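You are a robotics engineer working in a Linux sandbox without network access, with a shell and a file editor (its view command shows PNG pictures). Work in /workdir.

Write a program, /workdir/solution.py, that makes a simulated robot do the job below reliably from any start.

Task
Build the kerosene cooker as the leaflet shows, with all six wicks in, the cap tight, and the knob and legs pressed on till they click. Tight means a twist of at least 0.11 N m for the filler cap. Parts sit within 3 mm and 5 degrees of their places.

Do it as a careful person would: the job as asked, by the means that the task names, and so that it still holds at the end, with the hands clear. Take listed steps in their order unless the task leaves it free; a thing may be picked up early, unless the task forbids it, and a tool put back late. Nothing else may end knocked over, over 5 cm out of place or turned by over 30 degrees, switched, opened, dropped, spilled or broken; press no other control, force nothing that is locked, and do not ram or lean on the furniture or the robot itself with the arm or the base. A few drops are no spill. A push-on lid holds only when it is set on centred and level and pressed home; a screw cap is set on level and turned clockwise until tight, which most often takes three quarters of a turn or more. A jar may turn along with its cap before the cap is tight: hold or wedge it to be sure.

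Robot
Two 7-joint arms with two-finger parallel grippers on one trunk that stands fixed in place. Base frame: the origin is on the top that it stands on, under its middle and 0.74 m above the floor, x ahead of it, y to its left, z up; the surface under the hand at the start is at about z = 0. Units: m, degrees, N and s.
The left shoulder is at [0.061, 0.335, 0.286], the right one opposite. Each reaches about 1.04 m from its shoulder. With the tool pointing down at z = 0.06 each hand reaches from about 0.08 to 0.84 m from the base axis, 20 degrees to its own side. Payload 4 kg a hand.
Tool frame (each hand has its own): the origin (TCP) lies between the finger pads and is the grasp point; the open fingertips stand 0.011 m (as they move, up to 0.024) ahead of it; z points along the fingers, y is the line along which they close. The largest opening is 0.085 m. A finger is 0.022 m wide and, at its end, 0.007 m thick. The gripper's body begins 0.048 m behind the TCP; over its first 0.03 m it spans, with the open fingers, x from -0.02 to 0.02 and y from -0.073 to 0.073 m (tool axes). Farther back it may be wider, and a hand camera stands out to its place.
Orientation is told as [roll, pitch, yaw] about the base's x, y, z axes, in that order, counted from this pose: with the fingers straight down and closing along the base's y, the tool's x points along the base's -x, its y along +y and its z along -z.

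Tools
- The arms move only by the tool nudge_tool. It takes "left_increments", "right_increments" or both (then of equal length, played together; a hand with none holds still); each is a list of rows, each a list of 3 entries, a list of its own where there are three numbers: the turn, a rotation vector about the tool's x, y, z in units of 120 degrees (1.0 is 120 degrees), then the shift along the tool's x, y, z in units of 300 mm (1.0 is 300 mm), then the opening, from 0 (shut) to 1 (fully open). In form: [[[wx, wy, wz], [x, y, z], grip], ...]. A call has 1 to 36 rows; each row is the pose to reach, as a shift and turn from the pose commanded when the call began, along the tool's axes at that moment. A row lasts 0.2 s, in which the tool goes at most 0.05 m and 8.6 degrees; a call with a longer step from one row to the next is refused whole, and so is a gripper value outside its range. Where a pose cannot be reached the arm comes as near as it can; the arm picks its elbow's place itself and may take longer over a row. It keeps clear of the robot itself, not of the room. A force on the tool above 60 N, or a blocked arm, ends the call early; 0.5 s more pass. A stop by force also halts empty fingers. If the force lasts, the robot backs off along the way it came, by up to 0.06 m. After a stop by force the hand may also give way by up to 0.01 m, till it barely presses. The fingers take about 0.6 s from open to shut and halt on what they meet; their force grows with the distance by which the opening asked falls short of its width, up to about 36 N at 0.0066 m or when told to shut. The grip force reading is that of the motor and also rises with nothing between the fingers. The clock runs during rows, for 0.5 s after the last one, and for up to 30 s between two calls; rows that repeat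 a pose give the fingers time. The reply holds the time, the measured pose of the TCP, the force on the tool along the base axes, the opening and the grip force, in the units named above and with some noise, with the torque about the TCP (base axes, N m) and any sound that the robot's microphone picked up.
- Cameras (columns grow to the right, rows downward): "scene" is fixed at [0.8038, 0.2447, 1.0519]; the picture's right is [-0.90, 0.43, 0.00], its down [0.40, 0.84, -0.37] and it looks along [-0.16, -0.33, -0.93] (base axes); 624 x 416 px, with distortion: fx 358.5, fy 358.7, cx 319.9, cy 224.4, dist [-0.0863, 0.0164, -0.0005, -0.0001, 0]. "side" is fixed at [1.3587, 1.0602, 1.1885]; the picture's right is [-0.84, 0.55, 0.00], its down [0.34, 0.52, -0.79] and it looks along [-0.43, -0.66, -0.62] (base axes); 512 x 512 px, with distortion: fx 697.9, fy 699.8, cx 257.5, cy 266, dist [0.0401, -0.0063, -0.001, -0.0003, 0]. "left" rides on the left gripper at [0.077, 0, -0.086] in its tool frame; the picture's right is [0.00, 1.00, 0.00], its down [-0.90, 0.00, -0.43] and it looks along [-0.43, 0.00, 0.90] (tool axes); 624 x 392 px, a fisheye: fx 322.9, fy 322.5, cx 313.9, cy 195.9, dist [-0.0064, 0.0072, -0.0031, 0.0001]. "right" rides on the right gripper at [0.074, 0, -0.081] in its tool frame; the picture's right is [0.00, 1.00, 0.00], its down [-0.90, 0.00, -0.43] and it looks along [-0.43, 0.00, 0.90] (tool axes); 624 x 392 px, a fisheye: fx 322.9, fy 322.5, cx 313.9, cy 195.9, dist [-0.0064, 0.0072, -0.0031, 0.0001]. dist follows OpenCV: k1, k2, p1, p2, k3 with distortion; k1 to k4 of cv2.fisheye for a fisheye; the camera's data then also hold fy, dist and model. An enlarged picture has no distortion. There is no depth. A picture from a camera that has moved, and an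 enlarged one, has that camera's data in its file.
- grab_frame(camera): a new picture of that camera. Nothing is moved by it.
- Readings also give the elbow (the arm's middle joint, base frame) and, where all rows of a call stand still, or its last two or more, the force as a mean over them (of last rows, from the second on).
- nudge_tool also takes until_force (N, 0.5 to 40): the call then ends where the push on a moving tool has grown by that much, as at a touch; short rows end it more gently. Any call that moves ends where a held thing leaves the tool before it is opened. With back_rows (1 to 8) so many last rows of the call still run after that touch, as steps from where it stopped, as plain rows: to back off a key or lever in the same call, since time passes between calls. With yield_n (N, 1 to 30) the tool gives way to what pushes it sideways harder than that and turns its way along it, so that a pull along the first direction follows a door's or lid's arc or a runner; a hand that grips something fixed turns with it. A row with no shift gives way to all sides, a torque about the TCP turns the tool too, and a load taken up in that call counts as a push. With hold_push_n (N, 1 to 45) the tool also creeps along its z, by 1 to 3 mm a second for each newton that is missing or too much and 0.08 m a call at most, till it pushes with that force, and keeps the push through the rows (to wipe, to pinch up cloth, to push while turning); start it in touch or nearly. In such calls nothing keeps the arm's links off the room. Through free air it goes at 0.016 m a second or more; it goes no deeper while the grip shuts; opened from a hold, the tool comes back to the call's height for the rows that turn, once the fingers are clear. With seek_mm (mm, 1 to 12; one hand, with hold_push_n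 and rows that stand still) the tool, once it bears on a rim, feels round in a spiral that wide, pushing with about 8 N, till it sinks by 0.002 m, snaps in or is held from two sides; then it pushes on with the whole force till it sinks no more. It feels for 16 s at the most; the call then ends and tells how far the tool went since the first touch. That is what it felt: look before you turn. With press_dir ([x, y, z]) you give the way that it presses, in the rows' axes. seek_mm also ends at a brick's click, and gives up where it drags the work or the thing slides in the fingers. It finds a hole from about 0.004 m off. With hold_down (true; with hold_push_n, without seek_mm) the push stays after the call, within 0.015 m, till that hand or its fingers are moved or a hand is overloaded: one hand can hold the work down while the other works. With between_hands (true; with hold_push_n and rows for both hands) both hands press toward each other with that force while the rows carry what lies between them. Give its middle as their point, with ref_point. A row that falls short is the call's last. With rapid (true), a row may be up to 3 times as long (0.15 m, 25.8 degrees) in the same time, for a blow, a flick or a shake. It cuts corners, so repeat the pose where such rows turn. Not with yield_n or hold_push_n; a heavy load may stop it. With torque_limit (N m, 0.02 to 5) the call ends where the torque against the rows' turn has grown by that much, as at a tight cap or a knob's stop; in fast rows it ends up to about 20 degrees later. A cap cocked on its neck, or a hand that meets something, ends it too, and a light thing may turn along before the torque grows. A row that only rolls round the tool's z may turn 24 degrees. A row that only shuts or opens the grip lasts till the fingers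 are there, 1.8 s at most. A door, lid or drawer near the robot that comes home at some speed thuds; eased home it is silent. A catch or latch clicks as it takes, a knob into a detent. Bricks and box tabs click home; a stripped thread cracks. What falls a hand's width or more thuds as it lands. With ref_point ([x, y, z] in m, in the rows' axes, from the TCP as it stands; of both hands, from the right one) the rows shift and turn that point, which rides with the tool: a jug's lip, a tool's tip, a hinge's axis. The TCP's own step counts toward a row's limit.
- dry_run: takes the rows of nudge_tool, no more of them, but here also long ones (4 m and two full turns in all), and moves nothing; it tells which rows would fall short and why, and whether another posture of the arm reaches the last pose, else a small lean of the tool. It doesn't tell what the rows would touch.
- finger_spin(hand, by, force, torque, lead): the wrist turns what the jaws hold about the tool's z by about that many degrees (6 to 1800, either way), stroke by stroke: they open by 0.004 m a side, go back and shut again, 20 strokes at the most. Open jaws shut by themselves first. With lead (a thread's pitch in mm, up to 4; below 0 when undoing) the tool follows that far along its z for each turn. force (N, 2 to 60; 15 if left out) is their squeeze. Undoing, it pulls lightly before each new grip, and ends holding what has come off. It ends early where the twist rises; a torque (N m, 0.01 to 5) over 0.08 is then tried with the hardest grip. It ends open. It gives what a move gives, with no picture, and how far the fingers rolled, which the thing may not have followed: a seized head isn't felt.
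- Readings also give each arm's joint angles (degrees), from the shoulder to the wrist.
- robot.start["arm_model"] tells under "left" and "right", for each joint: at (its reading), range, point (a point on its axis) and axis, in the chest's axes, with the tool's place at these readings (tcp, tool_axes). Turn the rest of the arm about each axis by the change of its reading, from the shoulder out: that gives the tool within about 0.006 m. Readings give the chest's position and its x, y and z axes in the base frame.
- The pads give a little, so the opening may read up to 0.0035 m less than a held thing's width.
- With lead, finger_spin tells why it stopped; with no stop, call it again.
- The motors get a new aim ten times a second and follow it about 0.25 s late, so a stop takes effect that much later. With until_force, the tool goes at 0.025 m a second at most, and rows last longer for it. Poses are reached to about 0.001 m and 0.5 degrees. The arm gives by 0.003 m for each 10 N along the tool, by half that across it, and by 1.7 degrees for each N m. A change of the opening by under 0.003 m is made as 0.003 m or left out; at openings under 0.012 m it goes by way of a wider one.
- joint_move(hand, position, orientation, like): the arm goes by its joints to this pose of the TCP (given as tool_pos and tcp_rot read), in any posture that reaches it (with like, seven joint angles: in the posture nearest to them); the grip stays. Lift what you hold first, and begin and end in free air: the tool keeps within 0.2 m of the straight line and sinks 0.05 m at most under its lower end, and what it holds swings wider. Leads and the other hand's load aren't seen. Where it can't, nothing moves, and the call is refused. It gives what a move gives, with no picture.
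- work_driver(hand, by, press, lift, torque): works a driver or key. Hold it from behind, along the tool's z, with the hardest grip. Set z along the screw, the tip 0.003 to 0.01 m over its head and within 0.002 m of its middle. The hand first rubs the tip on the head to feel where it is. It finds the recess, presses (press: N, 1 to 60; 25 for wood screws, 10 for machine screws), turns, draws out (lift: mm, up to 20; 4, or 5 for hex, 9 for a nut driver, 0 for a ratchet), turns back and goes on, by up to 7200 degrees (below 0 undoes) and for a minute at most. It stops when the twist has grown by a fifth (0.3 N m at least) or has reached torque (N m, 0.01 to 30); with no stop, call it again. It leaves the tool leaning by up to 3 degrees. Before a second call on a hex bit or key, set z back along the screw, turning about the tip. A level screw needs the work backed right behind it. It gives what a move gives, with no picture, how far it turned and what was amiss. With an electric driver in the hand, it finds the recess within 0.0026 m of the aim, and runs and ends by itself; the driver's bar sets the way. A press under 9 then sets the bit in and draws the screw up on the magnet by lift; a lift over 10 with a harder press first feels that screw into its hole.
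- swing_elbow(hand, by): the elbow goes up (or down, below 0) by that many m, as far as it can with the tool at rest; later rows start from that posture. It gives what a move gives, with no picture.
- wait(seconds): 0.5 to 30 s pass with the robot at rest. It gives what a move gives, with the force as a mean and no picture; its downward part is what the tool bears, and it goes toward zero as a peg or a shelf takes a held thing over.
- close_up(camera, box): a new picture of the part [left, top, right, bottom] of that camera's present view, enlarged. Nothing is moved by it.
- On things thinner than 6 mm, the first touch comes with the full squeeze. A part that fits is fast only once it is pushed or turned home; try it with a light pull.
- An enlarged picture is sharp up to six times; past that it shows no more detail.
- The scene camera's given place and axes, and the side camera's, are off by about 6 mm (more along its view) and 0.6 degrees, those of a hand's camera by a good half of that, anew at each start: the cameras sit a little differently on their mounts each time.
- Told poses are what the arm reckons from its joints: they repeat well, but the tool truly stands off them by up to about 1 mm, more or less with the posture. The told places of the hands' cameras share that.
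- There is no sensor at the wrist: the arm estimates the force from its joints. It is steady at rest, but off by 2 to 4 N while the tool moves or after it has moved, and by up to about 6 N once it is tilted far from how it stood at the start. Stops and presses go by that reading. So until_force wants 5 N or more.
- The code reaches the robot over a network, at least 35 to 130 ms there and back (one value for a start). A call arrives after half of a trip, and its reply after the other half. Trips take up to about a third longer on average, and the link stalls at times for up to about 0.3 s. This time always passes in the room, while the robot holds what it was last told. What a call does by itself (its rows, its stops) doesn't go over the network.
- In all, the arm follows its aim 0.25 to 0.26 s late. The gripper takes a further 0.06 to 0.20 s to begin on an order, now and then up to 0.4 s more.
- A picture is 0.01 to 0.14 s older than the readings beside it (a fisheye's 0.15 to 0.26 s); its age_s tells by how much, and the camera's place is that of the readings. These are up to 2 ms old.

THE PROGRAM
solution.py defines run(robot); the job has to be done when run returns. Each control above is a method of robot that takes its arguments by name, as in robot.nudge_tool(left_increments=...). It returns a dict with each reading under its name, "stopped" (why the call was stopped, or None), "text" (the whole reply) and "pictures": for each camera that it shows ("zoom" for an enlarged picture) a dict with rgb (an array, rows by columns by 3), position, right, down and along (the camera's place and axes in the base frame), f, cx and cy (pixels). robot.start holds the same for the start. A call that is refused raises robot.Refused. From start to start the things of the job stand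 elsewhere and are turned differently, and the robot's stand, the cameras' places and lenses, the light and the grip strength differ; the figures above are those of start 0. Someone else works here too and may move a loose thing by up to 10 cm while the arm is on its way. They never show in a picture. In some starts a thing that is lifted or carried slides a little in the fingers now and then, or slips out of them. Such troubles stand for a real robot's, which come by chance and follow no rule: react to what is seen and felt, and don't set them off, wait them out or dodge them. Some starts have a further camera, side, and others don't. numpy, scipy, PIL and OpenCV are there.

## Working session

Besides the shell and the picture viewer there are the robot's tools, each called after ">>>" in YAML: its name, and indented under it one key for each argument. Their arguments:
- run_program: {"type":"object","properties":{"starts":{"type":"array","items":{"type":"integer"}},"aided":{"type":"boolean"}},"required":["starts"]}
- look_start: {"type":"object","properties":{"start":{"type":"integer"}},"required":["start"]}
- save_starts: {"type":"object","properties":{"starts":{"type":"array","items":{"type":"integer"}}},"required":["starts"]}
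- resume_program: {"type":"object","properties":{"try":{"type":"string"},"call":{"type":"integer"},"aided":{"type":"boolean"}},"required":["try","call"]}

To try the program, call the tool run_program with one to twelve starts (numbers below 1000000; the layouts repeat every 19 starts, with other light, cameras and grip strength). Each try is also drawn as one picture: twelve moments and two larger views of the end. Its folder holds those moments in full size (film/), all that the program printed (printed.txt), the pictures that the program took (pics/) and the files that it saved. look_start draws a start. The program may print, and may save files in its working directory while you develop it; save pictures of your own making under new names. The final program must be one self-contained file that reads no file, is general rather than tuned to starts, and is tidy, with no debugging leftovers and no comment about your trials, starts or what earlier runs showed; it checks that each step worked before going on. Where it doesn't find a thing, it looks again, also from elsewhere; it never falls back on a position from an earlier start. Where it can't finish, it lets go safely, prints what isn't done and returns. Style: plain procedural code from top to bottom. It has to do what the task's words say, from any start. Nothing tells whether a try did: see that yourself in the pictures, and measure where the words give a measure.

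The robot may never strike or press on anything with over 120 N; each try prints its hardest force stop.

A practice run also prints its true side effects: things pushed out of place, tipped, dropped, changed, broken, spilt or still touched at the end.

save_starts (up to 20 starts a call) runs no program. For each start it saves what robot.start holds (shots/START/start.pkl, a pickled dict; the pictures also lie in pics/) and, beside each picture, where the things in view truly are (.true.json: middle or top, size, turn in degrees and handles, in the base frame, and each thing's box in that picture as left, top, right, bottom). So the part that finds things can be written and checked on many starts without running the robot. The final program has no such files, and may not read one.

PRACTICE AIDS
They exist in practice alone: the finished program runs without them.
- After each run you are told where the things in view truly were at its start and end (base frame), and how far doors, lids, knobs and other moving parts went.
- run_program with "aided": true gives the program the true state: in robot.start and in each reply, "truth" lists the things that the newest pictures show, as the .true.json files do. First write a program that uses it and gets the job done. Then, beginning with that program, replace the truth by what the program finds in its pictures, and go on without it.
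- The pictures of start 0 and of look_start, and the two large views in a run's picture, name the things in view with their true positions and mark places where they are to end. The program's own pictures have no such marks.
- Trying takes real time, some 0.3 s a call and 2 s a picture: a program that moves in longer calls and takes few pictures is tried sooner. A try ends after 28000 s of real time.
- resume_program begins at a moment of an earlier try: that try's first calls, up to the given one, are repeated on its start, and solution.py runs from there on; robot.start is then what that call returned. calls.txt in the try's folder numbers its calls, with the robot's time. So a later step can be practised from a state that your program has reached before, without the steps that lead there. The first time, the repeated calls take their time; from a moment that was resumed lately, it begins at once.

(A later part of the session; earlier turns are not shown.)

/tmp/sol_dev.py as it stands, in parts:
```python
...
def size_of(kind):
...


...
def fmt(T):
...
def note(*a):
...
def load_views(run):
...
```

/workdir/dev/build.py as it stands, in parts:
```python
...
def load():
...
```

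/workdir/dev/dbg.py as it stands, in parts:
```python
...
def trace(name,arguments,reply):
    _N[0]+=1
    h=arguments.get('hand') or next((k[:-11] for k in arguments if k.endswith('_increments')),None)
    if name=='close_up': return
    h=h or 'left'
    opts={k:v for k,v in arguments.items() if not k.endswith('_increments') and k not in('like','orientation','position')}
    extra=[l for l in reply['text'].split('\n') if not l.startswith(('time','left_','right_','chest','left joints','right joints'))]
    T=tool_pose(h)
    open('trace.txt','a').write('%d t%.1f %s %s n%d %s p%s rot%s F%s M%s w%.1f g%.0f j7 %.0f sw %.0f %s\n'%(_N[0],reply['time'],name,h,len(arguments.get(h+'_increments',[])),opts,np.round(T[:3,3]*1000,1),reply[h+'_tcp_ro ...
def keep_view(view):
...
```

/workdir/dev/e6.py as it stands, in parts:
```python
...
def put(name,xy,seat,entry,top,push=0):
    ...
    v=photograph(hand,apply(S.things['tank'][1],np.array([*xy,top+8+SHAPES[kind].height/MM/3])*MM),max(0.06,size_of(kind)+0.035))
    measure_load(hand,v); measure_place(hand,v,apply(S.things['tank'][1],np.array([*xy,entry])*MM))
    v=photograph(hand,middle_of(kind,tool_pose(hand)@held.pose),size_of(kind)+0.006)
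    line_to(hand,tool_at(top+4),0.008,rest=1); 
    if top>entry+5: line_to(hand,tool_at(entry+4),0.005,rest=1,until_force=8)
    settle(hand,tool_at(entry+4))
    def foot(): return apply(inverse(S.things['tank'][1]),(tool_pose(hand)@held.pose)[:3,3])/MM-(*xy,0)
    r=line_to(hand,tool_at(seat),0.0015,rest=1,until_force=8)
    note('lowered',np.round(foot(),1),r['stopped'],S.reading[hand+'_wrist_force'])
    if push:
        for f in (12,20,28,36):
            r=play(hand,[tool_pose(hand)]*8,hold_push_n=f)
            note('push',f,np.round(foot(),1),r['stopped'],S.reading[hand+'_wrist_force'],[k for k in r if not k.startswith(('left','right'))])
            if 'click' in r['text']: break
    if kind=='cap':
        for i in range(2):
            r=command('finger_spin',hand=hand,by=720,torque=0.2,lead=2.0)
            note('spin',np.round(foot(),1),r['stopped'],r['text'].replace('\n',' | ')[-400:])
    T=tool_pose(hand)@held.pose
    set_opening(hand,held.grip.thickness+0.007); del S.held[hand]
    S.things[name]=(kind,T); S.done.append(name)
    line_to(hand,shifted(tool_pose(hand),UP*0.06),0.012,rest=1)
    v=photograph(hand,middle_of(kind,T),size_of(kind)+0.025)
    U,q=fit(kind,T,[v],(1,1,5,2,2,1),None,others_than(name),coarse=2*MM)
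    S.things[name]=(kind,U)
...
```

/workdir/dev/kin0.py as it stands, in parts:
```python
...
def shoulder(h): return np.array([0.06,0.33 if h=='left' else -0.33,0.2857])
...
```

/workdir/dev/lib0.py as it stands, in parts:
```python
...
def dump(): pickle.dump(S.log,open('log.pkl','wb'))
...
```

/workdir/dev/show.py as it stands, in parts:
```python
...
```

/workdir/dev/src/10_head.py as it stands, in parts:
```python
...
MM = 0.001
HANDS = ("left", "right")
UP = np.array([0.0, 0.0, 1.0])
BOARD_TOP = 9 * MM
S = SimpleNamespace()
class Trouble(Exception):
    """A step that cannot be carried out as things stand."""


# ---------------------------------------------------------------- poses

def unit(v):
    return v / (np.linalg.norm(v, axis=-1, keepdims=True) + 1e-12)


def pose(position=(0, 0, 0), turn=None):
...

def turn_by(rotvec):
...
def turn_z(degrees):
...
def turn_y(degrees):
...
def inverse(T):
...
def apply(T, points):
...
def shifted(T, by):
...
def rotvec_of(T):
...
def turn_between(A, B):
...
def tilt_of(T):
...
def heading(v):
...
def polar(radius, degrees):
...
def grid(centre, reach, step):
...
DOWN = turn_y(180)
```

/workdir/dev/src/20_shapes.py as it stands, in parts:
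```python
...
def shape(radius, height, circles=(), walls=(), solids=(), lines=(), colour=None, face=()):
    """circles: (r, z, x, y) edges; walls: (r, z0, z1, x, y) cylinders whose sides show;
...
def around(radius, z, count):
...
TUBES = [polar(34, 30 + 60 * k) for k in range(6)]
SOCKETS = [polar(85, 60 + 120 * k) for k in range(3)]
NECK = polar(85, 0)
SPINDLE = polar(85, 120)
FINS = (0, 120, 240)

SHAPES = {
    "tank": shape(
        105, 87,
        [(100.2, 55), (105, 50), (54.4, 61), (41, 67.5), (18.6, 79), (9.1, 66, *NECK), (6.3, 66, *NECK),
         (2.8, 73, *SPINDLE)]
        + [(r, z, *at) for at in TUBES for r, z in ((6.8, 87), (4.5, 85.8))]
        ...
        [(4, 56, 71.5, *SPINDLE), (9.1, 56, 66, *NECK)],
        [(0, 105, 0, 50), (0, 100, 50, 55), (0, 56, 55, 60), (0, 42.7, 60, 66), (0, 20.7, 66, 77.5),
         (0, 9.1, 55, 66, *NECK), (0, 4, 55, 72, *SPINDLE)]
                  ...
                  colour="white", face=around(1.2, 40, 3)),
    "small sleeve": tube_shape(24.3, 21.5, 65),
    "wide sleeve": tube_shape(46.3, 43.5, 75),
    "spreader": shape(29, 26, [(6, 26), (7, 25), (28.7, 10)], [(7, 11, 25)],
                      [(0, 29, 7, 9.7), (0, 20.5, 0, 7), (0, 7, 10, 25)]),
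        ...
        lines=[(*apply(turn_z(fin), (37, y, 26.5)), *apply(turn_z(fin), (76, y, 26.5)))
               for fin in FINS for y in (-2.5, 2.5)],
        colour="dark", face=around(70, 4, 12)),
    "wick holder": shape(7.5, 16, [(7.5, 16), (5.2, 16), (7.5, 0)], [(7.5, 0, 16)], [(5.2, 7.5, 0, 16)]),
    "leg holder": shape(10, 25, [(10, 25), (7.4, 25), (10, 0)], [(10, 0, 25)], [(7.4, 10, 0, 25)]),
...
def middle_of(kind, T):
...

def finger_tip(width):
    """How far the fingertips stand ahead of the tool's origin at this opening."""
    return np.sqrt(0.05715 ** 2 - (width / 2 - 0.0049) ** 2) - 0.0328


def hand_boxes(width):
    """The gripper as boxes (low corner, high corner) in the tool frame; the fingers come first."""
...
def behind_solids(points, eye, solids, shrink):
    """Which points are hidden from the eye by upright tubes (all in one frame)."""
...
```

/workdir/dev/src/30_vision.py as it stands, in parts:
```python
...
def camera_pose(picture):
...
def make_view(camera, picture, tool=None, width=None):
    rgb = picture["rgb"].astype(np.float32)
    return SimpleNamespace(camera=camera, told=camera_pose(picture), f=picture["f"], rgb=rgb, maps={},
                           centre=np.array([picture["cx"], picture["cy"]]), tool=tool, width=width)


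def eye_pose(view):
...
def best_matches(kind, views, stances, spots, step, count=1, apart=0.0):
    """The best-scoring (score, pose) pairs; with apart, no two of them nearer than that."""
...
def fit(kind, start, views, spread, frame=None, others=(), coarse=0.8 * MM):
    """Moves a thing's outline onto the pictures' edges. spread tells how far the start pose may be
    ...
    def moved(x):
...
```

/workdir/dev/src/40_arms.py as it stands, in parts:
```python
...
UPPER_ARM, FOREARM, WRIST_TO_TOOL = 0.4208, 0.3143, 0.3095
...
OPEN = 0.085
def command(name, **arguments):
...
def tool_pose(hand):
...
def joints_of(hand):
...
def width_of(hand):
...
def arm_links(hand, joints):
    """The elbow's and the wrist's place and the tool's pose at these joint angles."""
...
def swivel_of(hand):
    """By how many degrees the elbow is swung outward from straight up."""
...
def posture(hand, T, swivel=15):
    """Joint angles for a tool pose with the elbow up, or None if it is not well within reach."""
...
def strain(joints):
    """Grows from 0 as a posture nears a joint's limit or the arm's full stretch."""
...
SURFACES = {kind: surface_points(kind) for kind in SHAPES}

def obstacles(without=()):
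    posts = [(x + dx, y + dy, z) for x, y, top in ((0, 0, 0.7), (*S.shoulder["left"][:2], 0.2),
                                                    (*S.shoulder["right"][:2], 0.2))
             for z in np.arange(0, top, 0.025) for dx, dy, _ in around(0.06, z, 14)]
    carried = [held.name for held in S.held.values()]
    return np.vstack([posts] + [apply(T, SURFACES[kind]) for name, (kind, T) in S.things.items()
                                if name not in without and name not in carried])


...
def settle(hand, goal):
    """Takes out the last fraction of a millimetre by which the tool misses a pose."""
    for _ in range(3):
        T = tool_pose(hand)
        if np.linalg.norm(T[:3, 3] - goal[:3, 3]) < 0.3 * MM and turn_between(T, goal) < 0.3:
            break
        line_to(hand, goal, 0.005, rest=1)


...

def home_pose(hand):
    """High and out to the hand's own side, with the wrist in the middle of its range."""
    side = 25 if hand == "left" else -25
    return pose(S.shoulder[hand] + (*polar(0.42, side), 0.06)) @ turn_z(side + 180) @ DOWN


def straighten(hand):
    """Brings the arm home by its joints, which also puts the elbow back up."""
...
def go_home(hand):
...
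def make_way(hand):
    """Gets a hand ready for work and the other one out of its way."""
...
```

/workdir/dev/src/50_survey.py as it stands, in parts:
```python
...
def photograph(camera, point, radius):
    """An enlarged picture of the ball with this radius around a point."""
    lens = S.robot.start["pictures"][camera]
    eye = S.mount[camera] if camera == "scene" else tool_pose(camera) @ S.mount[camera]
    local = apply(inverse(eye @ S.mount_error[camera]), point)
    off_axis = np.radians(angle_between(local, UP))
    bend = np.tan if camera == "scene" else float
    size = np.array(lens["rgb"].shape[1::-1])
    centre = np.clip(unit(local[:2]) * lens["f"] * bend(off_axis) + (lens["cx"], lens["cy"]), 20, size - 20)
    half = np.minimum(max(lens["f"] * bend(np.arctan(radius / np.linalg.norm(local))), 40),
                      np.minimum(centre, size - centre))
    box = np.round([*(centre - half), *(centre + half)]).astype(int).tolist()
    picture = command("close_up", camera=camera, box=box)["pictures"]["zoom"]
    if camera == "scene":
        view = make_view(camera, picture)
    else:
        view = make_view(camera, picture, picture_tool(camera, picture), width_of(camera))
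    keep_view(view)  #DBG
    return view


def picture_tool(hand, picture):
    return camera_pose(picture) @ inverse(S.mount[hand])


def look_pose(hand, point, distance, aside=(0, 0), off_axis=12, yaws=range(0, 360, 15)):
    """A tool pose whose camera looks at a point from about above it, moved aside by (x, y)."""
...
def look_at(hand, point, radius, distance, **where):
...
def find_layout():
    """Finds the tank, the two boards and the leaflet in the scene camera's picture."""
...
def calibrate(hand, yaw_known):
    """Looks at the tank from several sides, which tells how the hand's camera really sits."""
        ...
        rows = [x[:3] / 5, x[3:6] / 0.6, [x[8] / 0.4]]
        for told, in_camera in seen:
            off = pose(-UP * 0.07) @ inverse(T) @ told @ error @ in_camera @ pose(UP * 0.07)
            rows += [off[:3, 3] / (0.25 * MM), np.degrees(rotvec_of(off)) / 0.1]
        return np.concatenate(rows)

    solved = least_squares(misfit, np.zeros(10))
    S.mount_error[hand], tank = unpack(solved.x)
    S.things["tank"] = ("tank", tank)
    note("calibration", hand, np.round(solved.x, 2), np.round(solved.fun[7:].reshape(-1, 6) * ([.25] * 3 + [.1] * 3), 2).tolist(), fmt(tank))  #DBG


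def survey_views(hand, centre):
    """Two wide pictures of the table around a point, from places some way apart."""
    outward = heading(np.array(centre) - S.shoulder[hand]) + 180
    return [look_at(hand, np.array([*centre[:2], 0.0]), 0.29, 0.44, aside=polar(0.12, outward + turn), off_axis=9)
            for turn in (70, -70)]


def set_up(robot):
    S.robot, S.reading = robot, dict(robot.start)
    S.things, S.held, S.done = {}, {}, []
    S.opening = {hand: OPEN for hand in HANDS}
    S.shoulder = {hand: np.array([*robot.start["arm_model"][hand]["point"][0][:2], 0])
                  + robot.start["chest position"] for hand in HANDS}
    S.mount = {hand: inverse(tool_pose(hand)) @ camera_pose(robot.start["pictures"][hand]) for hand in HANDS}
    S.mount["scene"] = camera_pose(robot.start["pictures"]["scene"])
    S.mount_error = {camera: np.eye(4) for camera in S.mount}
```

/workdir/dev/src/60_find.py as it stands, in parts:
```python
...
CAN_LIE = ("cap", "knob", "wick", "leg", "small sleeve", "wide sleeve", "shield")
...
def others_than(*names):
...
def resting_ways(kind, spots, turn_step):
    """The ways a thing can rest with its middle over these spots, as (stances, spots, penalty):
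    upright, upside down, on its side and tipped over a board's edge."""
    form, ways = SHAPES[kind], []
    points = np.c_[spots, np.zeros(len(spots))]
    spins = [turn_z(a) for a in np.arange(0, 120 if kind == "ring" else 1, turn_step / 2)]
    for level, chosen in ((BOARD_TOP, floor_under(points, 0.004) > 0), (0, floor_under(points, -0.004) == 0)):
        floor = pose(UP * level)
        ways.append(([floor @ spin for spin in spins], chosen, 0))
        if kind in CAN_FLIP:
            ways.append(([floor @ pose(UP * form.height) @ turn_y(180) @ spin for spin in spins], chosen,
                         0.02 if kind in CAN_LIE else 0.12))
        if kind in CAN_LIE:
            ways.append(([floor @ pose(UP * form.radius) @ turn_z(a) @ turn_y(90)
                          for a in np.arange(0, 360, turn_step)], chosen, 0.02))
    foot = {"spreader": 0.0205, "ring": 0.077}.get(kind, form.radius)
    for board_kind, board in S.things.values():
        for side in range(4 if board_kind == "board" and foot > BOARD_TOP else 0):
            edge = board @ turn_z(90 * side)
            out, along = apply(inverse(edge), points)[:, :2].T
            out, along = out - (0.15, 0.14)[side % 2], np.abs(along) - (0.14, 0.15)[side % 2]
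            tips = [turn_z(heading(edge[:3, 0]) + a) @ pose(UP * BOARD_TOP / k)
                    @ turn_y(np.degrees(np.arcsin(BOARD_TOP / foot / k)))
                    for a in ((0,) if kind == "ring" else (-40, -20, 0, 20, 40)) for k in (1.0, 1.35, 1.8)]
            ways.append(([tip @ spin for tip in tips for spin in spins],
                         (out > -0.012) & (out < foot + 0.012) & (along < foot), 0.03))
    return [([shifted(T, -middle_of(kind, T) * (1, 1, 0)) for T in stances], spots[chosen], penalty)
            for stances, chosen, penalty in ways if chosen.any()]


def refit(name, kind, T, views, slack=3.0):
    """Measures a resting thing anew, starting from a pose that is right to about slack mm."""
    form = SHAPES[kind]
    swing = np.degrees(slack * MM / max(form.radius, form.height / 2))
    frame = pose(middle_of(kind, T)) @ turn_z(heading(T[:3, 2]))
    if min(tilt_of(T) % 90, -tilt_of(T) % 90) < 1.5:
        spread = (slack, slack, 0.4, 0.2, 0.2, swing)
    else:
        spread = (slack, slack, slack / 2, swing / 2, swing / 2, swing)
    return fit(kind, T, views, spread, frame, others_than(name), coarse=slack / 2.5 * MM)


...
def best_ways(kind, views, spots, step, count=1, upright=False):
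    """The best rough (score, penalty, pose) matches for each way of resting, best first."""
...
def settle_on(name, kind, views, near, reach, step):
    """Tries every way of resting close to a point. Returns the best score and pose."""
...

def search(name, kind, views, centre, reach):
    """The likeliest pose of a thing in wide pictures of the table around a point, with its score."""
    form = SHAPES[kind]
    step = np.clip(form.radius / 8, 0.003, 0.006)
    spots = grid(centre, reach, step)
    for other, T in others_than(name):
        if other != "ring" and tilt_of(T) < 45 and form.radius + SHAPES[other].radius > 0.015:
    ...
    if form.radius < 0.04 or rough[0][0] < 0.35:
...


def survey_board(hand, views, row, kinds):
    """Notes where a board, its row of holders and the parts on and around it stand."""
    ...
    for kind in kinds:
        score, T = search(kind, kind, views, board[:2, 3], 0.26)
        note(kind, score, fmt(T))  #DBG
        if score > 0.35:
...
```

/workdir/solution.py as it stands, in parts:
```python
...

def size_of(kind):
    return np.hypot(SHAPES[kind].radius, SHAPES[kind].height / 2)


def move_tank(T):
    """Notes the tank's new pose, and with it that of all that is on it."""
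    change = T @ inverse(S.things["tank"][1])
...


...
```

View /tmp/a.png

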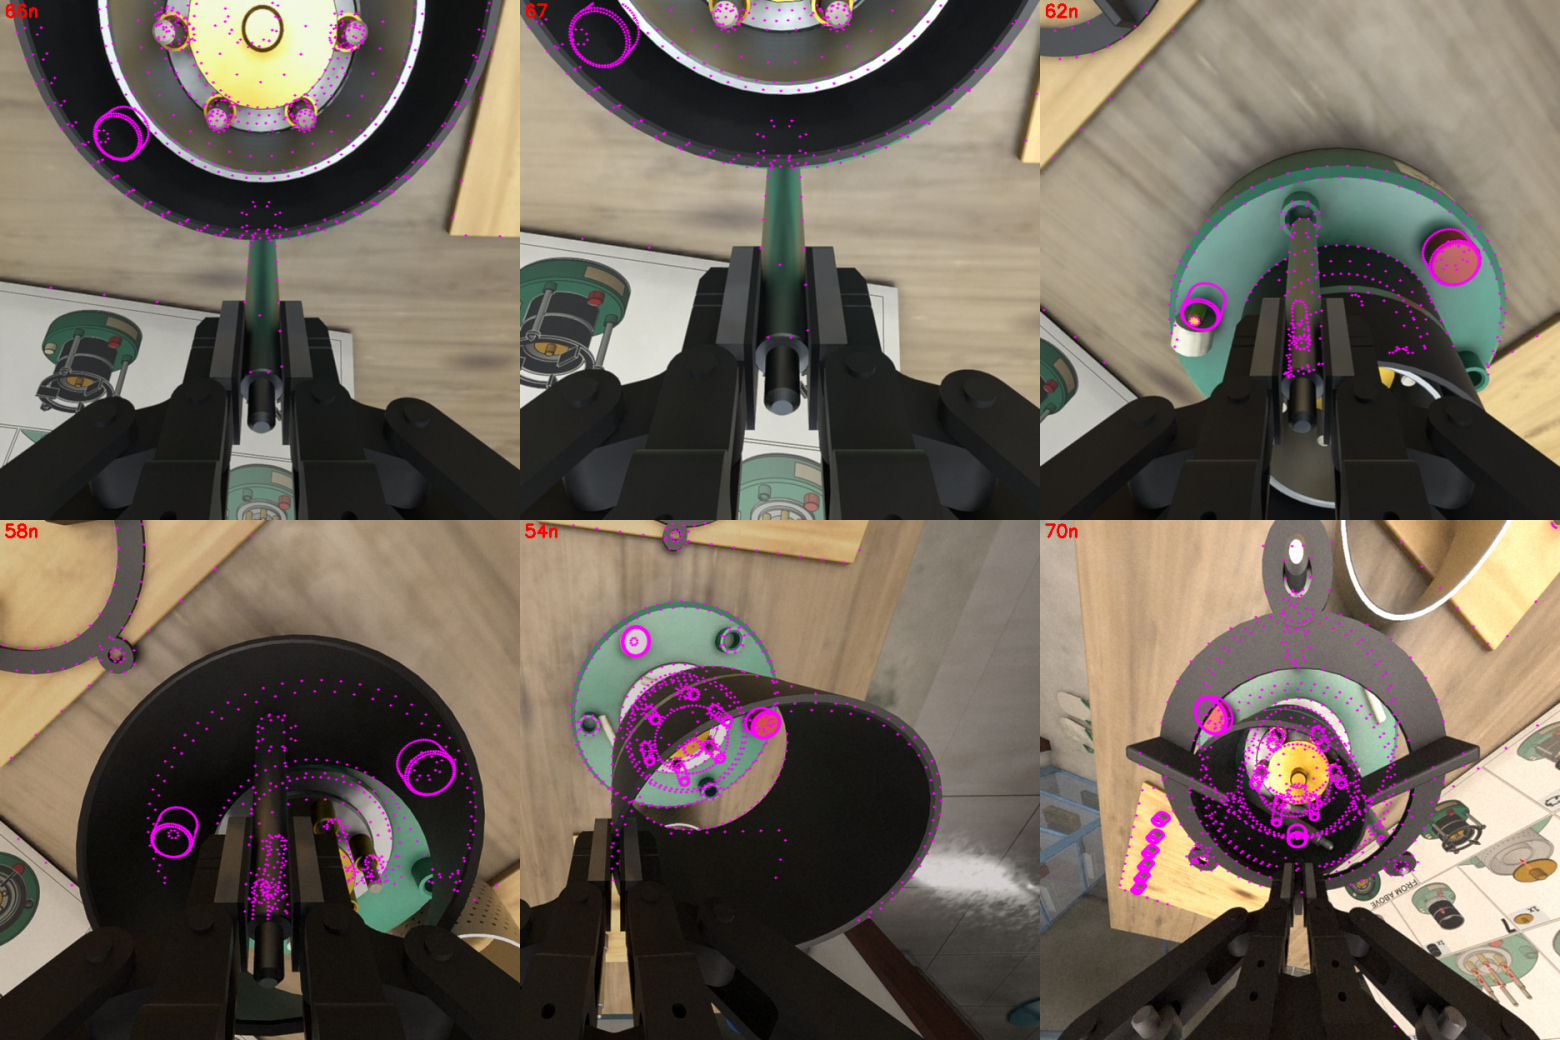

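```bash
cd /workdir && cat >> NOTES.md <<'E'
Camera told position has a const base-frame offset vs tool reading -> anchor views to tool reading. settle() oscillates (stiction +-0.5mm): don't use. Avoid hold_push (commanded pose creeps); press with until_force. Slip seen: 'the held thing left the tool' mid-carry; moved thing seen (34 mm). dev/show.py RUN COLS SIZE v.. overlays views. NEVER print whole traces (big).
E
python3 - <<'E'
p='dev/src/10_head.py'
s=open(p).read()
s=s.replace('''    """A step that cannot be carried out as things stand."""
''','''    """A step that cannot be carried out as things stand."""


class Again(Exception):
    """Something turned out otherwise than planned; the step is planned anew."""
''')
open(p,'w').write(s)

p='dev/src/20_shapes.py'
s=open(p).read()
s=s.replace("(0, 56, 55, 60), (0, 42.7, 60, 66), (0, 20.7, 66, 77.5)","(0, 56, 55, 60), (0, 42.7, 60, 66), (0, 20.7, 66, 77.5)")
s=s.replace('''    "wick holder": shape''','''    "cap bore": shape(9.6, 17, [(9.6, 0)]),
    "knob bore": shape(4.8, 18, [(4.8, 0)]),
    "wick holder": shape''')
s=s.replace("for y in (-2.5, 2.5)]","for y in (-2.8, 2.8)]")
s=s.replace('''FINS = (0, 120, 240)
''','''FINS = (0, 120, 240)
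TANK_LEVELS = ((103, 55), (56, 61.5), (42.7, 67.5), (20.7, 79.5))
''')
open(p,'w').write(s)

p='dev/src/40_arms.py'
s=open(p).read()
i=s.index('def obstacles(without=()):'); j=s.index('def home_pose(hand):')
s=s[:i]+'''def obstacles(without=(), posts=True):
    carried = [held.name for held in S.held.values()]
    clouds = [apply(T, SURFACES[kind]) for name, (kind, T) in S.things.items()
              if name not in without and name not in carried]
    if posts:
        clouds.append([(x + dx, y + dy, z)
                       for x, y, top in ((0, 0, 0.7), (*S.shoulder["left"][:2], 0.2), (*S.shoulder["right"][:2], 0.2))
                       for z in np.arange(0, top, 0.025) for dx, dy, _ in around(0.06, z, 14)])
    return np.vstack([np.zeros((1, 3))] + clouds)


def floor_under(points, margin=0.0):
    """The height of the table, board or tank under each point."""
    height = np.zeros(np.shape(points)[:-1])
    for kind, T in S.things.values():
        if kind == "board":
            local = np.abs(apply(inverse(T), points)[..., :2])
            height = np.maximum(height, BOARD_TOP * (local < np.array([0.15, 0.14]) + margin).all(axis=-1))
        for radius, level in TANK_LEVELS if kind == "tank" else ():
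            away = np.linalg.norm(points[..., :2] - T[:2, 3], axis=-1)
            height = np.maximum(height, level * MM * (away < radius * MM + margin))
    return height


def floor_gap(T, boxes):
    corners = apply(T, np.stack([np.where(pick, boxes[:, 1], boxes[:, 0]) for pick in np.ndindex(2, 2, 2)]))
    return (corners[..., 2] - floor_under(corners)).min()


def hand_clearance(T, width, cloud):
    """How far the hand stays off the points, 0.04 m at most, and off the floor."""
    boxes, local = hand_boxes(width), apply(inverse(T), cloud)
    low, high = boxes[:, 0], boxes[:, 1]
    local = local[((local > low.min(axis=0) - 0.04) & (local < high.max(axis=0) + 0.04)).all(axis=1)]
    outside = np.maximum(low[:, None] - local, local - high[:, None])
    gaps = np.linalg.norm(np.maximum(outside, 0), axis=2) + np.minimum(outside.max(axis=2), 0)
    return gaps.min(initial=0.04), floor_gap(T, boxes)


def arm_clearance(hand, joints, cloud):
    elbow, wrist, _ = arm_links(hand, joints)
    cloud = cloud[(cloud[:, 2] > min(wrist[2], elbow[2], 0.28) - 0.1)
                  & (np.linalg.norm(cloud[:, :2] - S.shoulder[hand][:2], axis=1) > 0.07)]
    links = np.vstack([np.linspace(S.shoulder[hand], elbow, 10), np.linspace(elbow, wrist, 8)])
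    return np.linalg.norm(cloud[:, None] - links, axis=2).min(initial=1) - 0.05


def box_around(kind):
    form = SHAPES[kind]
    return np.array([[(-form.radius, -form.radius, 0), (form.radius, form.radius, form.height)]])


def lift_needed(T, boxes, cloud, margin):
    """How far boxes, given in the frame T, must rise to pass over the points and the floor."""
    boxes = boxes + np.array([-margin, margin])[:, None]
    span = apply(T, np.stack([np.where(pick, boxes[:, 1], boxes[:, 0]) for pick in np.ndindex(2, 2, 2)]))[..., :2]
    cloud = cloud[((cloud[:, :2] > span.min(axis=(0, 1))) & (cloud[:, :2] < span.max(axis=(0, 1)))).all(axis=1)]
    local, ray = apply(inverse(T), cloud), np.where(np.abs(T[2, :3]) < 1e-6, 1e-6, T[2, :3])
    a, b = (boxes[:, None, 0] - local) / ray, (boxes[:, None, 1] - local) / ray
    enter, leave = np.minimum(a, b).max(axis=2), np.maximum(a, b).min(axis=2)
    return (-enter[enter < leave]).max(initial=-floor_gap(T, boxes))


# ---------------------------------------------------------------- moving

def play(hand, path, **options):
    """Runs the tool through a list of poses, one for each row. Returns the last reply."""
    while True:
        start = inverse(tool_pose(hand))
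        rows = []
        for T in path[:36]:
            step = start @ T
            if rows and turn_between(step, np.eye(4)) > 170:
                break
            rows.append([(np.degrees(rotvec_of(step)) / 120).tolist(), (step[:3, 3] / 0.3).tolist(),
                         S.opening[hand] / OPEN])
        reply = command("nudge_tool", **{hand + "_increments": rows}, **options)
        rest = path[len(rows):]
        if reply["stopped"] or not rest:
            return reply
        path = between(tool_pose(hand), rest[0], 0.04) + rest[1:]


def between(A, B, step, turn=7.0):
    """Poses on the straight way from A to B, at most step m and turn degrees apart."""
    count = int(max(np.linalg.norm(B[:3, 3] - A[:3, 3]) / step, turn_between(A, B) / turn)) + 1
    rotvec = rotvec_of(inverse(A) @ B)
    return [shifted(A @ turn_by(rotvec * k / count), (B[:3, 3] - A[:3, 3]) * k / count) for k in range(1, count + 1)]


def line_to(hand, goal, step=0.015, rest=0, **options):
    return play(hand, between(tool_pose(hand), goal, step, 4.0) + [goal] * rest, **options)


def rise(hand, by, step=0.012, rest=0):
    return line_to(hand, shifted(tool_pose(hand), UP * by), step, rest)


def set_opening(hand, width):
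    S.opening[hand] = float(np.clip(width, 0, OPEN))
    return play(hand, [tool_pose(hand)] * (2 if width > 0 else 4))


def within_reach(hand, T):
    """The pose, leaned about the fingertips as far as it takes to bring the wrist within reach."""
    for _ in range(25):
        arm = apply(T, (0, 0, -WRIST_TO_TOOL)) - S.shoulder[hand]
        span = np.linalg.norm(arm)
        if 0.24 < span < 0.718:
            break
        axis = unit(np.cross(T[:3, 2], arm)) * np.radians(1.5 if span > 0.5 else -1.5)
        T = pose(T[:3, 3], turn_by(axis)[:3, :3] @ T[:3, :3])
    return T


def crossing(hand, start, goal):
    """Poses straight across from start to goal, on which the tool turns the way its joints allow."""
    first, last = joints_of(hand), posture(hand, goal, np.clip(swivel_of(hand), 0, 30))
    last = posture(hand, goal) if last is None else last
    if last is None:
        return [start] + between(start, goal, 0.015, 5.0)
    errors = [rotvec_of(inverse(arm_links(hand, q)[2]) @ T) for q, T in ((first, start), (last, goal))]
    count = int(max(np.linalg.norm(goal[:2, 3] - start[:2, 3]) / 0.015, np.abs(last - first).max() / 8)) + 1
    path = []
    for k in np.linspace(0, 1, count + 1):
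        T = arm_links(hand, first + k * (last - first))[2] @ turn_by(errors[0] + k * (errors[1] - errors[0]))
        T[:3, 3] = start[:3, 3] + k * (goal[:3, 3] - start[:3, 3])
        path.append(T)
    return path


def paced(corners, step):
    """Rows along a chain of poses, which start and end gently."""
    fine = [corners[0]]
    for T in corners[1:]:
        fine += between(fine[-1], T, step / 6, 7.6 / 6)
    effort = np.cumsum([0] + [max(np.linalg.norm(A[:3, 3] - B[:3, 3]) / step, turn_between(A, B) / 7.6)
                              for A, B in zip(fine, fine[1:])])
    rows, k = [], 0
    while k < len(fine) - 1:
        stride = min(1, 0.4 + 0.6 * effort[k], 0.3 + 0.4 * (effort[-1] - effort[k]))
        k = max(k + 1, np.searchsorted(effort, effort[k] + stride, side="right") - 1)
        rows.append(fine[k])
    return rows


def travel(hand, goal):
    """Goes to a pose in free air, over all that stands on the way. A load is kept low."""
    if swivel_of(hand) > 36 and joints_of(hand)[6] < 130:
        command("swing_elbow", hand=hand, by=0.2)
    start, cloud, held = tool_pose(hand), obstacles(posts=False), S.held.get(hand)
    boxes = hand_boxes(max(width_of(hand), S.opening[hand]))
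    straight = crossing(hand, start, goal)
    heights = np.array([T[2, 3] for T in straight])
    way = np.arange(len(straight)) * max(np.linalg.norm(goal[:2, 3] - start[:2, 3]) / len(straight), 0.006)
    if held:
        heights[1:-1] = 0
    path = straight
    for _ in range(2):
        needed = [T[2, 3] + max(lift_needed(T, boxes, cloud, 0.016),
                                lift_needed(T @ held.pose, box_around(held.kind), cloud, 0.016) if held else -1)
                  for T in path]
        slopes = 1.2 * np.maximum(np.abs(way - way[:, None]) - 0.017, 0)
        heights = (np.maximum(heights, needed) - slopes).max(axis=1) if held else np.maximum(
            heights, (needed - slopes / 2).max(axis=1))
        path = [within_reach(hand, pose((*T[:2, 3], z), T[:3, :3])) for T, z in zip(straight, heights)]
    reply = play(hand, paced([start] + path + [goal], 0.03 if held else 0.044) + [goal])
    if not reply["stopped"] and off_pose(hand, goal):
        reply = line_to(hand, goal, rest=1)
    return reply


def off_pose(hand, goal):
    T = tool_pose(hand)
    return np.linalg.norm(T[:3, 3] - goal[:3, 3]) > 0.004 or turn_between(T, goal) > 2.5


'''+s[j:]
s=s.replace('''    T = tool_pose(hand)
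    if T[2, 3] < 0.33:
        line_to(hand, within_reach(hand, shifted(T, UP * (0.34 - T[2, 3]))), 0.03)''','''    T = tool_pose(hand)
    if T[2, 3] < 0.33:
        line_to(hand, within_reach(hand, shifted(T, UP * (0.34 - T[2, 3]))), 0.03)''')
open(p,'w').write(s)

p='dev/src/50_survey.py'
s=open(p).read()
s=s.replace('''        view = make_view(camera, picture, picture_tool(camera, picture), width_of(camera))
''','''        tool = camera_pose(picture) @ inverse(S.mount[camera])
        tool[:3, 3] = tool_pose(camera)[:3, 3]
        view = make_view(camera, picture, tool, width_of(camera))
''').replace('''def picture_tool(hand, picture):
    return camera_pose(picture) @ inverse(S.mount[hand])


''','')
s=s.replace("S.things, S.held, S.done = {}, {}, []","S.things, S.held, S.done, S.last_seen, S.calibrated = {}, {}, [], {}, []")
s=s.replace('''    S.things["tank"] = ("tank", tank)
    note("calib''','''    S.things["tank"] = ("tank", tank)
    S.calibrated.append(hand)
    note("calib''')
open(p,'w').write(s)

p='dev/src/30_vision.py'
s=open(p).read()
s=s.replace('''    return SimpleNamespace(camera=camera, told=camera_pose(picture), f=picture["f"], rgb=rgb, maps={},''','''    told = camera_pose(picture) if tool is None else tool @ S.mount[camera]
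    return SimpleNamespace(camera=camera, told=told, f=picture["f"], rgb=rgb, maps={},''')
open(p,'w').write(s)

p='dev/src/60_find.py'
s=open(p).read()
s=s.replace('''    for level, chosen in ((BOARD_TOP, floor_under(points, 0.004) > 0), (0, floor_under(points, -0.004) == 0)):
        floor = pose(UP * level)
''','''    levels = np.array([floor_under(points, 0.004), floor_under(points, -0.004)])
    for level in np.unique(levels):
        floor, chosen = pose(UP * level), (levels == level).any(axis=0)
''')
s=s.replace("spread = (slack, slack, 0.4, 0.2, 0.2, swing)","spread = (slack, slack, 0.15, 0.15, 0.15, swing)")
i=s.index('def search('); j=s.index('def survey_board(')
s=s[:i]+'''def search(name, kind, views, centre, reach, on_tank=False, count=3):
    """Likely poses of a thing in wide pictures of the table around a point, as (score, pose), best first."""
    form = SHAPES[kind]
    step = np.clip(form.radius / 8, 0.003, 0.006) if form.radius > 0.01 else 0.002
    spots = grid(centre, reach, step)
    for other, T in others_than(name, "ring", "tank" if on_tank else name):
        if tilt_of(T) < 45 and not (on_tank and SHAPES[other].radius > 2 * form.radius):
            spots = spots[np.linalg.norm(spots - T[:2, 3], axis=1) > SHAPES[other].radius + 0.5 * form.radius]
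    rough = best_ways(kind, views, spots, step, 2, upright=True)
    if form.radius < 0.04 or rough[0][0] < 0.35:
        rough = best_ways(kind, views, spots, step, count)
    places = []
    for score, _, T in rough:
        middle = middle_of(kind, T)
        if score > 0.55 * rough[0][0] and all(np.linalg.norm(middle - other) > 0.02 for other in places):
            places.append(middle)
    return sorted((settle_on(name, kind, views, place, 3 * step, step / 2) for place in places[:count] or [centre]),
                  key=lambda match: -match[0])


def right_way_round(name, kind, T, views):
    """Turns the pose of a cap or knob end for end where its bore shows at the other end than thought."""
    if kind + " bore" not in SHAPES:
        return T
    flipped = T @ pose(UP * SHAPES[kind].height) @ turn_y(180)
    facing = [(unit(eye_pose(view)[:3, 3] - U[:3, 3]) @ -U[:3, 2], k, view)
              for k, U in enumerate((T, flipped)) for view in views]
    _, end, view = max(facing, key=lambda choice: choice[0])
    share = fit(kind + " bore", (T, flipped)[end], [view], (0.4, 0.4, 0.4, 1, 1, 1), coarse=0.3 * MM)[1]
    note("bore", name, end, share)  #DBG
    return (T, flipped)[end if share > 0.55 else 1 - end]


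def nearest_hand(point):
    return min(HANDS, key=lambda hand: np.linalg.norm(S.shoulder[hand] - point))


def examine(name, kind, near):
    """Looks closely at a thing from two sides. Returns whether it is there, and notes its pose."""
    hand = nearest_hand(near)
    make_way(hand)
    toward = heading(S.shoulder[hand] - near)
    radius = size_of(kind) + 0.02
    views = [look_at(hand, near, radius, 0.19 + radius, aside=polar(0.13, toward + turn)) for turn in (60, -60)]
    score, T = settle_on(name, kind, views, near, 0.016, 0.0016)
    T, share = refit(name, kind, T, views, 1.0)
    note("examine", name, score, share, fmt(T))  #DBG
    if score > 0.4:
        S.things[name] = (kind, right_way_round(name, kind, T, views))
    return score > 0.4


def find(name, kind):
    """Looks for a thing that is not where it was: first around there, then all over the table."""
    S.things.pop(name, None)
    tank, left, right = (S.things[thing][1][:3, 3] for thing in ("tank", "left board", "right board"))
    places = [tank, left, right] + [(board + S.shoulder[hand] * (1, 1, 0)) / 2
                                    for board, hand in ((left, "left"), (right, "right"))]
    last = S.last_seen.get(name, tank) * (1, 1, 0)
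    tried = []
    for k, centre in enumerate([last] + sorted(places, key=lambda place: np.linalg.norm(place - last))):
        hand = nearest_hand(centre)
        make_way(hand)
        reach = 0.25 if k else 0.15
        views = survey_views(hand, centre, reach)
        for score, T in search(name, kind, views, centre, reach, on_tank=True, count=4)[:3]:
            middle = middle_of(kind, T)
            note("find", name, score, fmt(T))  #DBG
            if score > 0.25 and all(np.linalg.norm(middle - other) > 0.012 for other in tried):
                tried.append(middle)
                if examine(name, kind, middle):
                    return
    raise Trouble(f"the {name} is nowhere to be seen")


'''+s[j:]
s=s.replace('''        score, T = search(kind, kind, views, board[:2, 3], 0.26)
''','''        score, T = search(kind, kind, views, board[:2, 3], 0.26)[0]
        S.last_seen[kind] = board[:3, 3]
''')
open(p,'w').write(s)

p='dev/src/50_survey.py'
s=open(p).read()
i=s.index('def survey_views('); j=s.index('def set_up(')
s=s[:i]+'''def survey_views(hand, centre, reach=0.26):
    """Two wide pictures of the table around a point, from places some way apart."""
    outward, distance = heading(np.array(centre) - S.shoulder[hand]) + 180, 0.18 + reach
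    return [look_at(hand, np.array([*centre[:2], 0.0]), 1.12 * reach, distance, off_axis=9,
                    aside=polar(0.27 * distance, outward + turn)) for turn in (70, -70)]


'''+s[j:]
open(p,'w').write(s)

p='dev/src/20_shapes.py'
s=open(p).read()
s=s.replace('''def finger_tip(width):''','''def size_of(kind):
    return np.hypot(SHAPES[kind].radius, SHAPES[kind].height / 2)


def finger_tip(width):''')
open(p,'w').write(s)
E
cat > dev/src/70_grips.py <<'E'

# ---------------------------------------------------------------- choosing a grip

def pinch(place, lean, thickness, reach=0.0, release=7.0):
    """A grip whose fingertips stand reach mm beyond a place on a thing, leaning about the closing line."""
    tool = place @ turn_y(lean) @ DOWN @ pose(UP * (reach * MM - finger_tip(thickness * MM)))
    return SimpleNamespace(tool=tool, lean=lean, thickness=thickness * MM, release=(thickness + release) * MM,
                           from_top=True)


def round_grips(radius, low, steep_low=None):
    """Grips across a round thing that keep the fingers above the height low. The steep ones also
    keep them off the table when the thing lies on its side."""
    grips = []
    for lean in (0, 15, -15, 28, -28) + ((50, 56, 61, 90) + ((-33, -40) if radius > 10 else ()) if steep_low else ()):
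        cos, sin = polar(1, abs(lean))
        steep = abs(lean) > 30
        reach = min((radius - 1.5 - 11 * cos) / sin, 6) if steep else min(radius / 3, 4)
        height = (steep_low if steep else low) + reach * cos + 11 * sin
        grips.append(pinch(pose(UP * height * MM), lean, 2 * radius, reach))
    return grips


def both_ends(grips, height):
    turned = [SimpleNamespace(**vars(grip)) for grip in grips]
    for grip in turned:
        grip.tool, grip.from_top = pose(UP * height * MM) @ turn_y(180) @ grip.tool, False
    return grips + turned


def wall_grips(radius, low, thickness, turns, release):
    return [pinch(pose(np.array([radius, 0, low + 11 * np.sin(np.radians(abs(lean)))]) * MM) @ turn_z(turn),
                  lean, thickness, release=release) for turn in turns for lean in (0, 12, -12, 22, -22)]


GRIPS = {"cap": both_ends(round_grips(13.1, 2.6, 2.2), 17), "knob": both_ends(round_grips(11.4, 2.6, 2.2), 18),
         "wick": round_grips(4, 25, 23), "leg": round_grips(6, 80, 56), "small sleeve": round_grips(24.3, 46, 25),
         "spreader": round_grips(7, 12.5), "wide sleeve": wall_grips(44.3, 60, 4, (90, -90), 4.5),
         "shield": wall_grips(58.2, 84, 3.7, (90, -90), 7), "ring": wall_grips(47, 7, 6, (0, 180), 7)}
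HOVER = 0.055


def spins_of(kind):
    return [turn_z(a) for a in range(0, 360, 120 if kind == "ring" else 15)]


def keep_spin(kind, old, new):
    """The pose new, spun about its own axis to lie as close as it can to old."""
    if kind == "ring":
        return min((new @ spin for spin in spins_of(kind)), key=lambda T: turn_between(T, old))
    M = new[:3, :3].T @ old[:3, :3]
    return new @ turn_z(heading([M[0, 0] + M[1, 1], M[1, 0] - M[0, 1]]))


def level_sideways(kind, T):
    """The same pose of a round thing, spun about its axis till its y axis is level."""
    if kind == "ring":
        return T
    return pose(T[:3, 3]) @ turn_z(heading(T[:3, 2]) if 1 < tilt_of(T) < 179 else 0) @ turn_y(tilt_of(T))


def usable(hand, tools, width, cloud, above, watch=None):
    """Those tool poses that the hand can come down to from above, as (cost, pose, joints).
    From up there its camera should see the point watch."""
    options = []
    near = cloud[np.linalg.norm(cloud[:, :2] - tools[0][:2, 3], axis=1) < 0.45]
    for T in tools:
        joints = posture(hand, T) if abs(T[2, 1]) < 0.2 and T[2, 2] < -0.45 else None
        high = None if joints is None else posture(hand, shifted(T, UP * above))
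        if high is None:
            continue
        gap, floor = hand_clearance(T, width, near)
        if gap < 1.2 * MM or floor < 0.8 * MM or arm_clearance(hand, joints, cloud) < 0.015:
            continue
        if lift_needed(T, hand_boxes(width), near[near[:, 2] > T[2, 3] - 0.01], 0.7 * MM) > 0:
            continue
        cost = max(strain(joints), strain(high)) + 2.5 * max(0, 1 - gap / 0.008) ** 2 + 4 * abs(T[2, 1])
        if watch is not None:
            eye = apply(T, S.mount[hand][:3, 3]) + UP * above
            cost += 3 * np.mean([np.any([behind_solids(apply(inverse(U), watch + grid((0, 0), 0.008, 0.008) @ np.eye(2, 3)),
                                                       apply(inverse(U), eye), SHAPES[kind].solids, 0)
                                         for kind, U in S.things.values() if kind in ("shield", "wide sleeve", "tank")],
                                        axis=0)])
        options.append((cost, T, joints))
    return options


def plan_move(name, T, goals, grips, above, watch=None):
    """The easiest way to take a thing from the pose T to one of the goals, or None."""
    kind, cloud, best = S.things[name][0], obstacles([name]), None
    T = level_sideways(kind, T)
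    for hand in sorted(HANDS, key=lambda hand: np.linalg.norm(S.shoulder[hand] - T[:3, 3])):
        now = joints_of(hand)
        for grip in sorted(grips, key=lambda grip: abs(grip.lean)):
            base = min(abs(grip.lean), 33) / 18
            if best and base + 0.5 > best.cost:
                break
            for room in (0.013, 0.007):
                width = min(grip.thickness + room, OPEN)
                picks = usable(hand, [T @ spin @ grip.tool for spin in spins_of(kind)], width, cloud, HOVER)
                if picks:
                    break
            places = picks and usable(hand, [goal @ grip.tool for goal in goals], grip.release, cloud, above, watch)
            for pick_cost, pick, first in picks:
                for place_cost, place, last in places:
                    cost = (base + pick_cost + place_cost + 100 * (0.013 - room)
                            + (np.abs(first - now).max() + np.abs(last - first).max()) / 200)
                    if not best or cost < best.cost:
                        best = SimpleNamespace(cost=cost, hand=hand, grip=grip, width=width, pick=pick, place=place,
                                               goal=place @ inverse(grip.tool))
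    return best

E
cat > dev/src/80_work.py <<'E'

# ---------------------------------------------------------------- taking and putting down

def lose_sight(name, point):
    S.last_seen[name] = np.array(point)
    S.things.pop(name, None)
    raise Again(f"the {name} is not where it was")


def look_again(hand, name):
    """Measures a thing from just above it, and looks around if it is not as it was."""
    kind, expected = S.things[name]
    middle = middle_of(kind, expected)
    view = photograph(hand, middle, size_of(kind) + 0.015)
    T, share = refit(name, kind, expected, [view])
    if share < 0.55:
        score, T = settle_on(name, kind, [view], middle, 0.012, 0.0015)
        note("second look", name, share, score, fmt(T))  #DBG
        T, share = refit(name, kind, T, [view], 1.0)
        if score < 0.45 or share < 0.45:
            lose_sight(name, middle)
    T = keep_spin(kind, expected, right_way_round(name, kind, T, [view]))
    note("look", name, share, fmt(T), np.round((T - expected)[:3, 3] / MM, 1))  #DBG
    S.things[name] = (kind, T)
    return T


def check_load(hand):
    held = S.held[hand]
    if width_of(hand) < held.width - 2.5 * MM:
        del S.held[hand]
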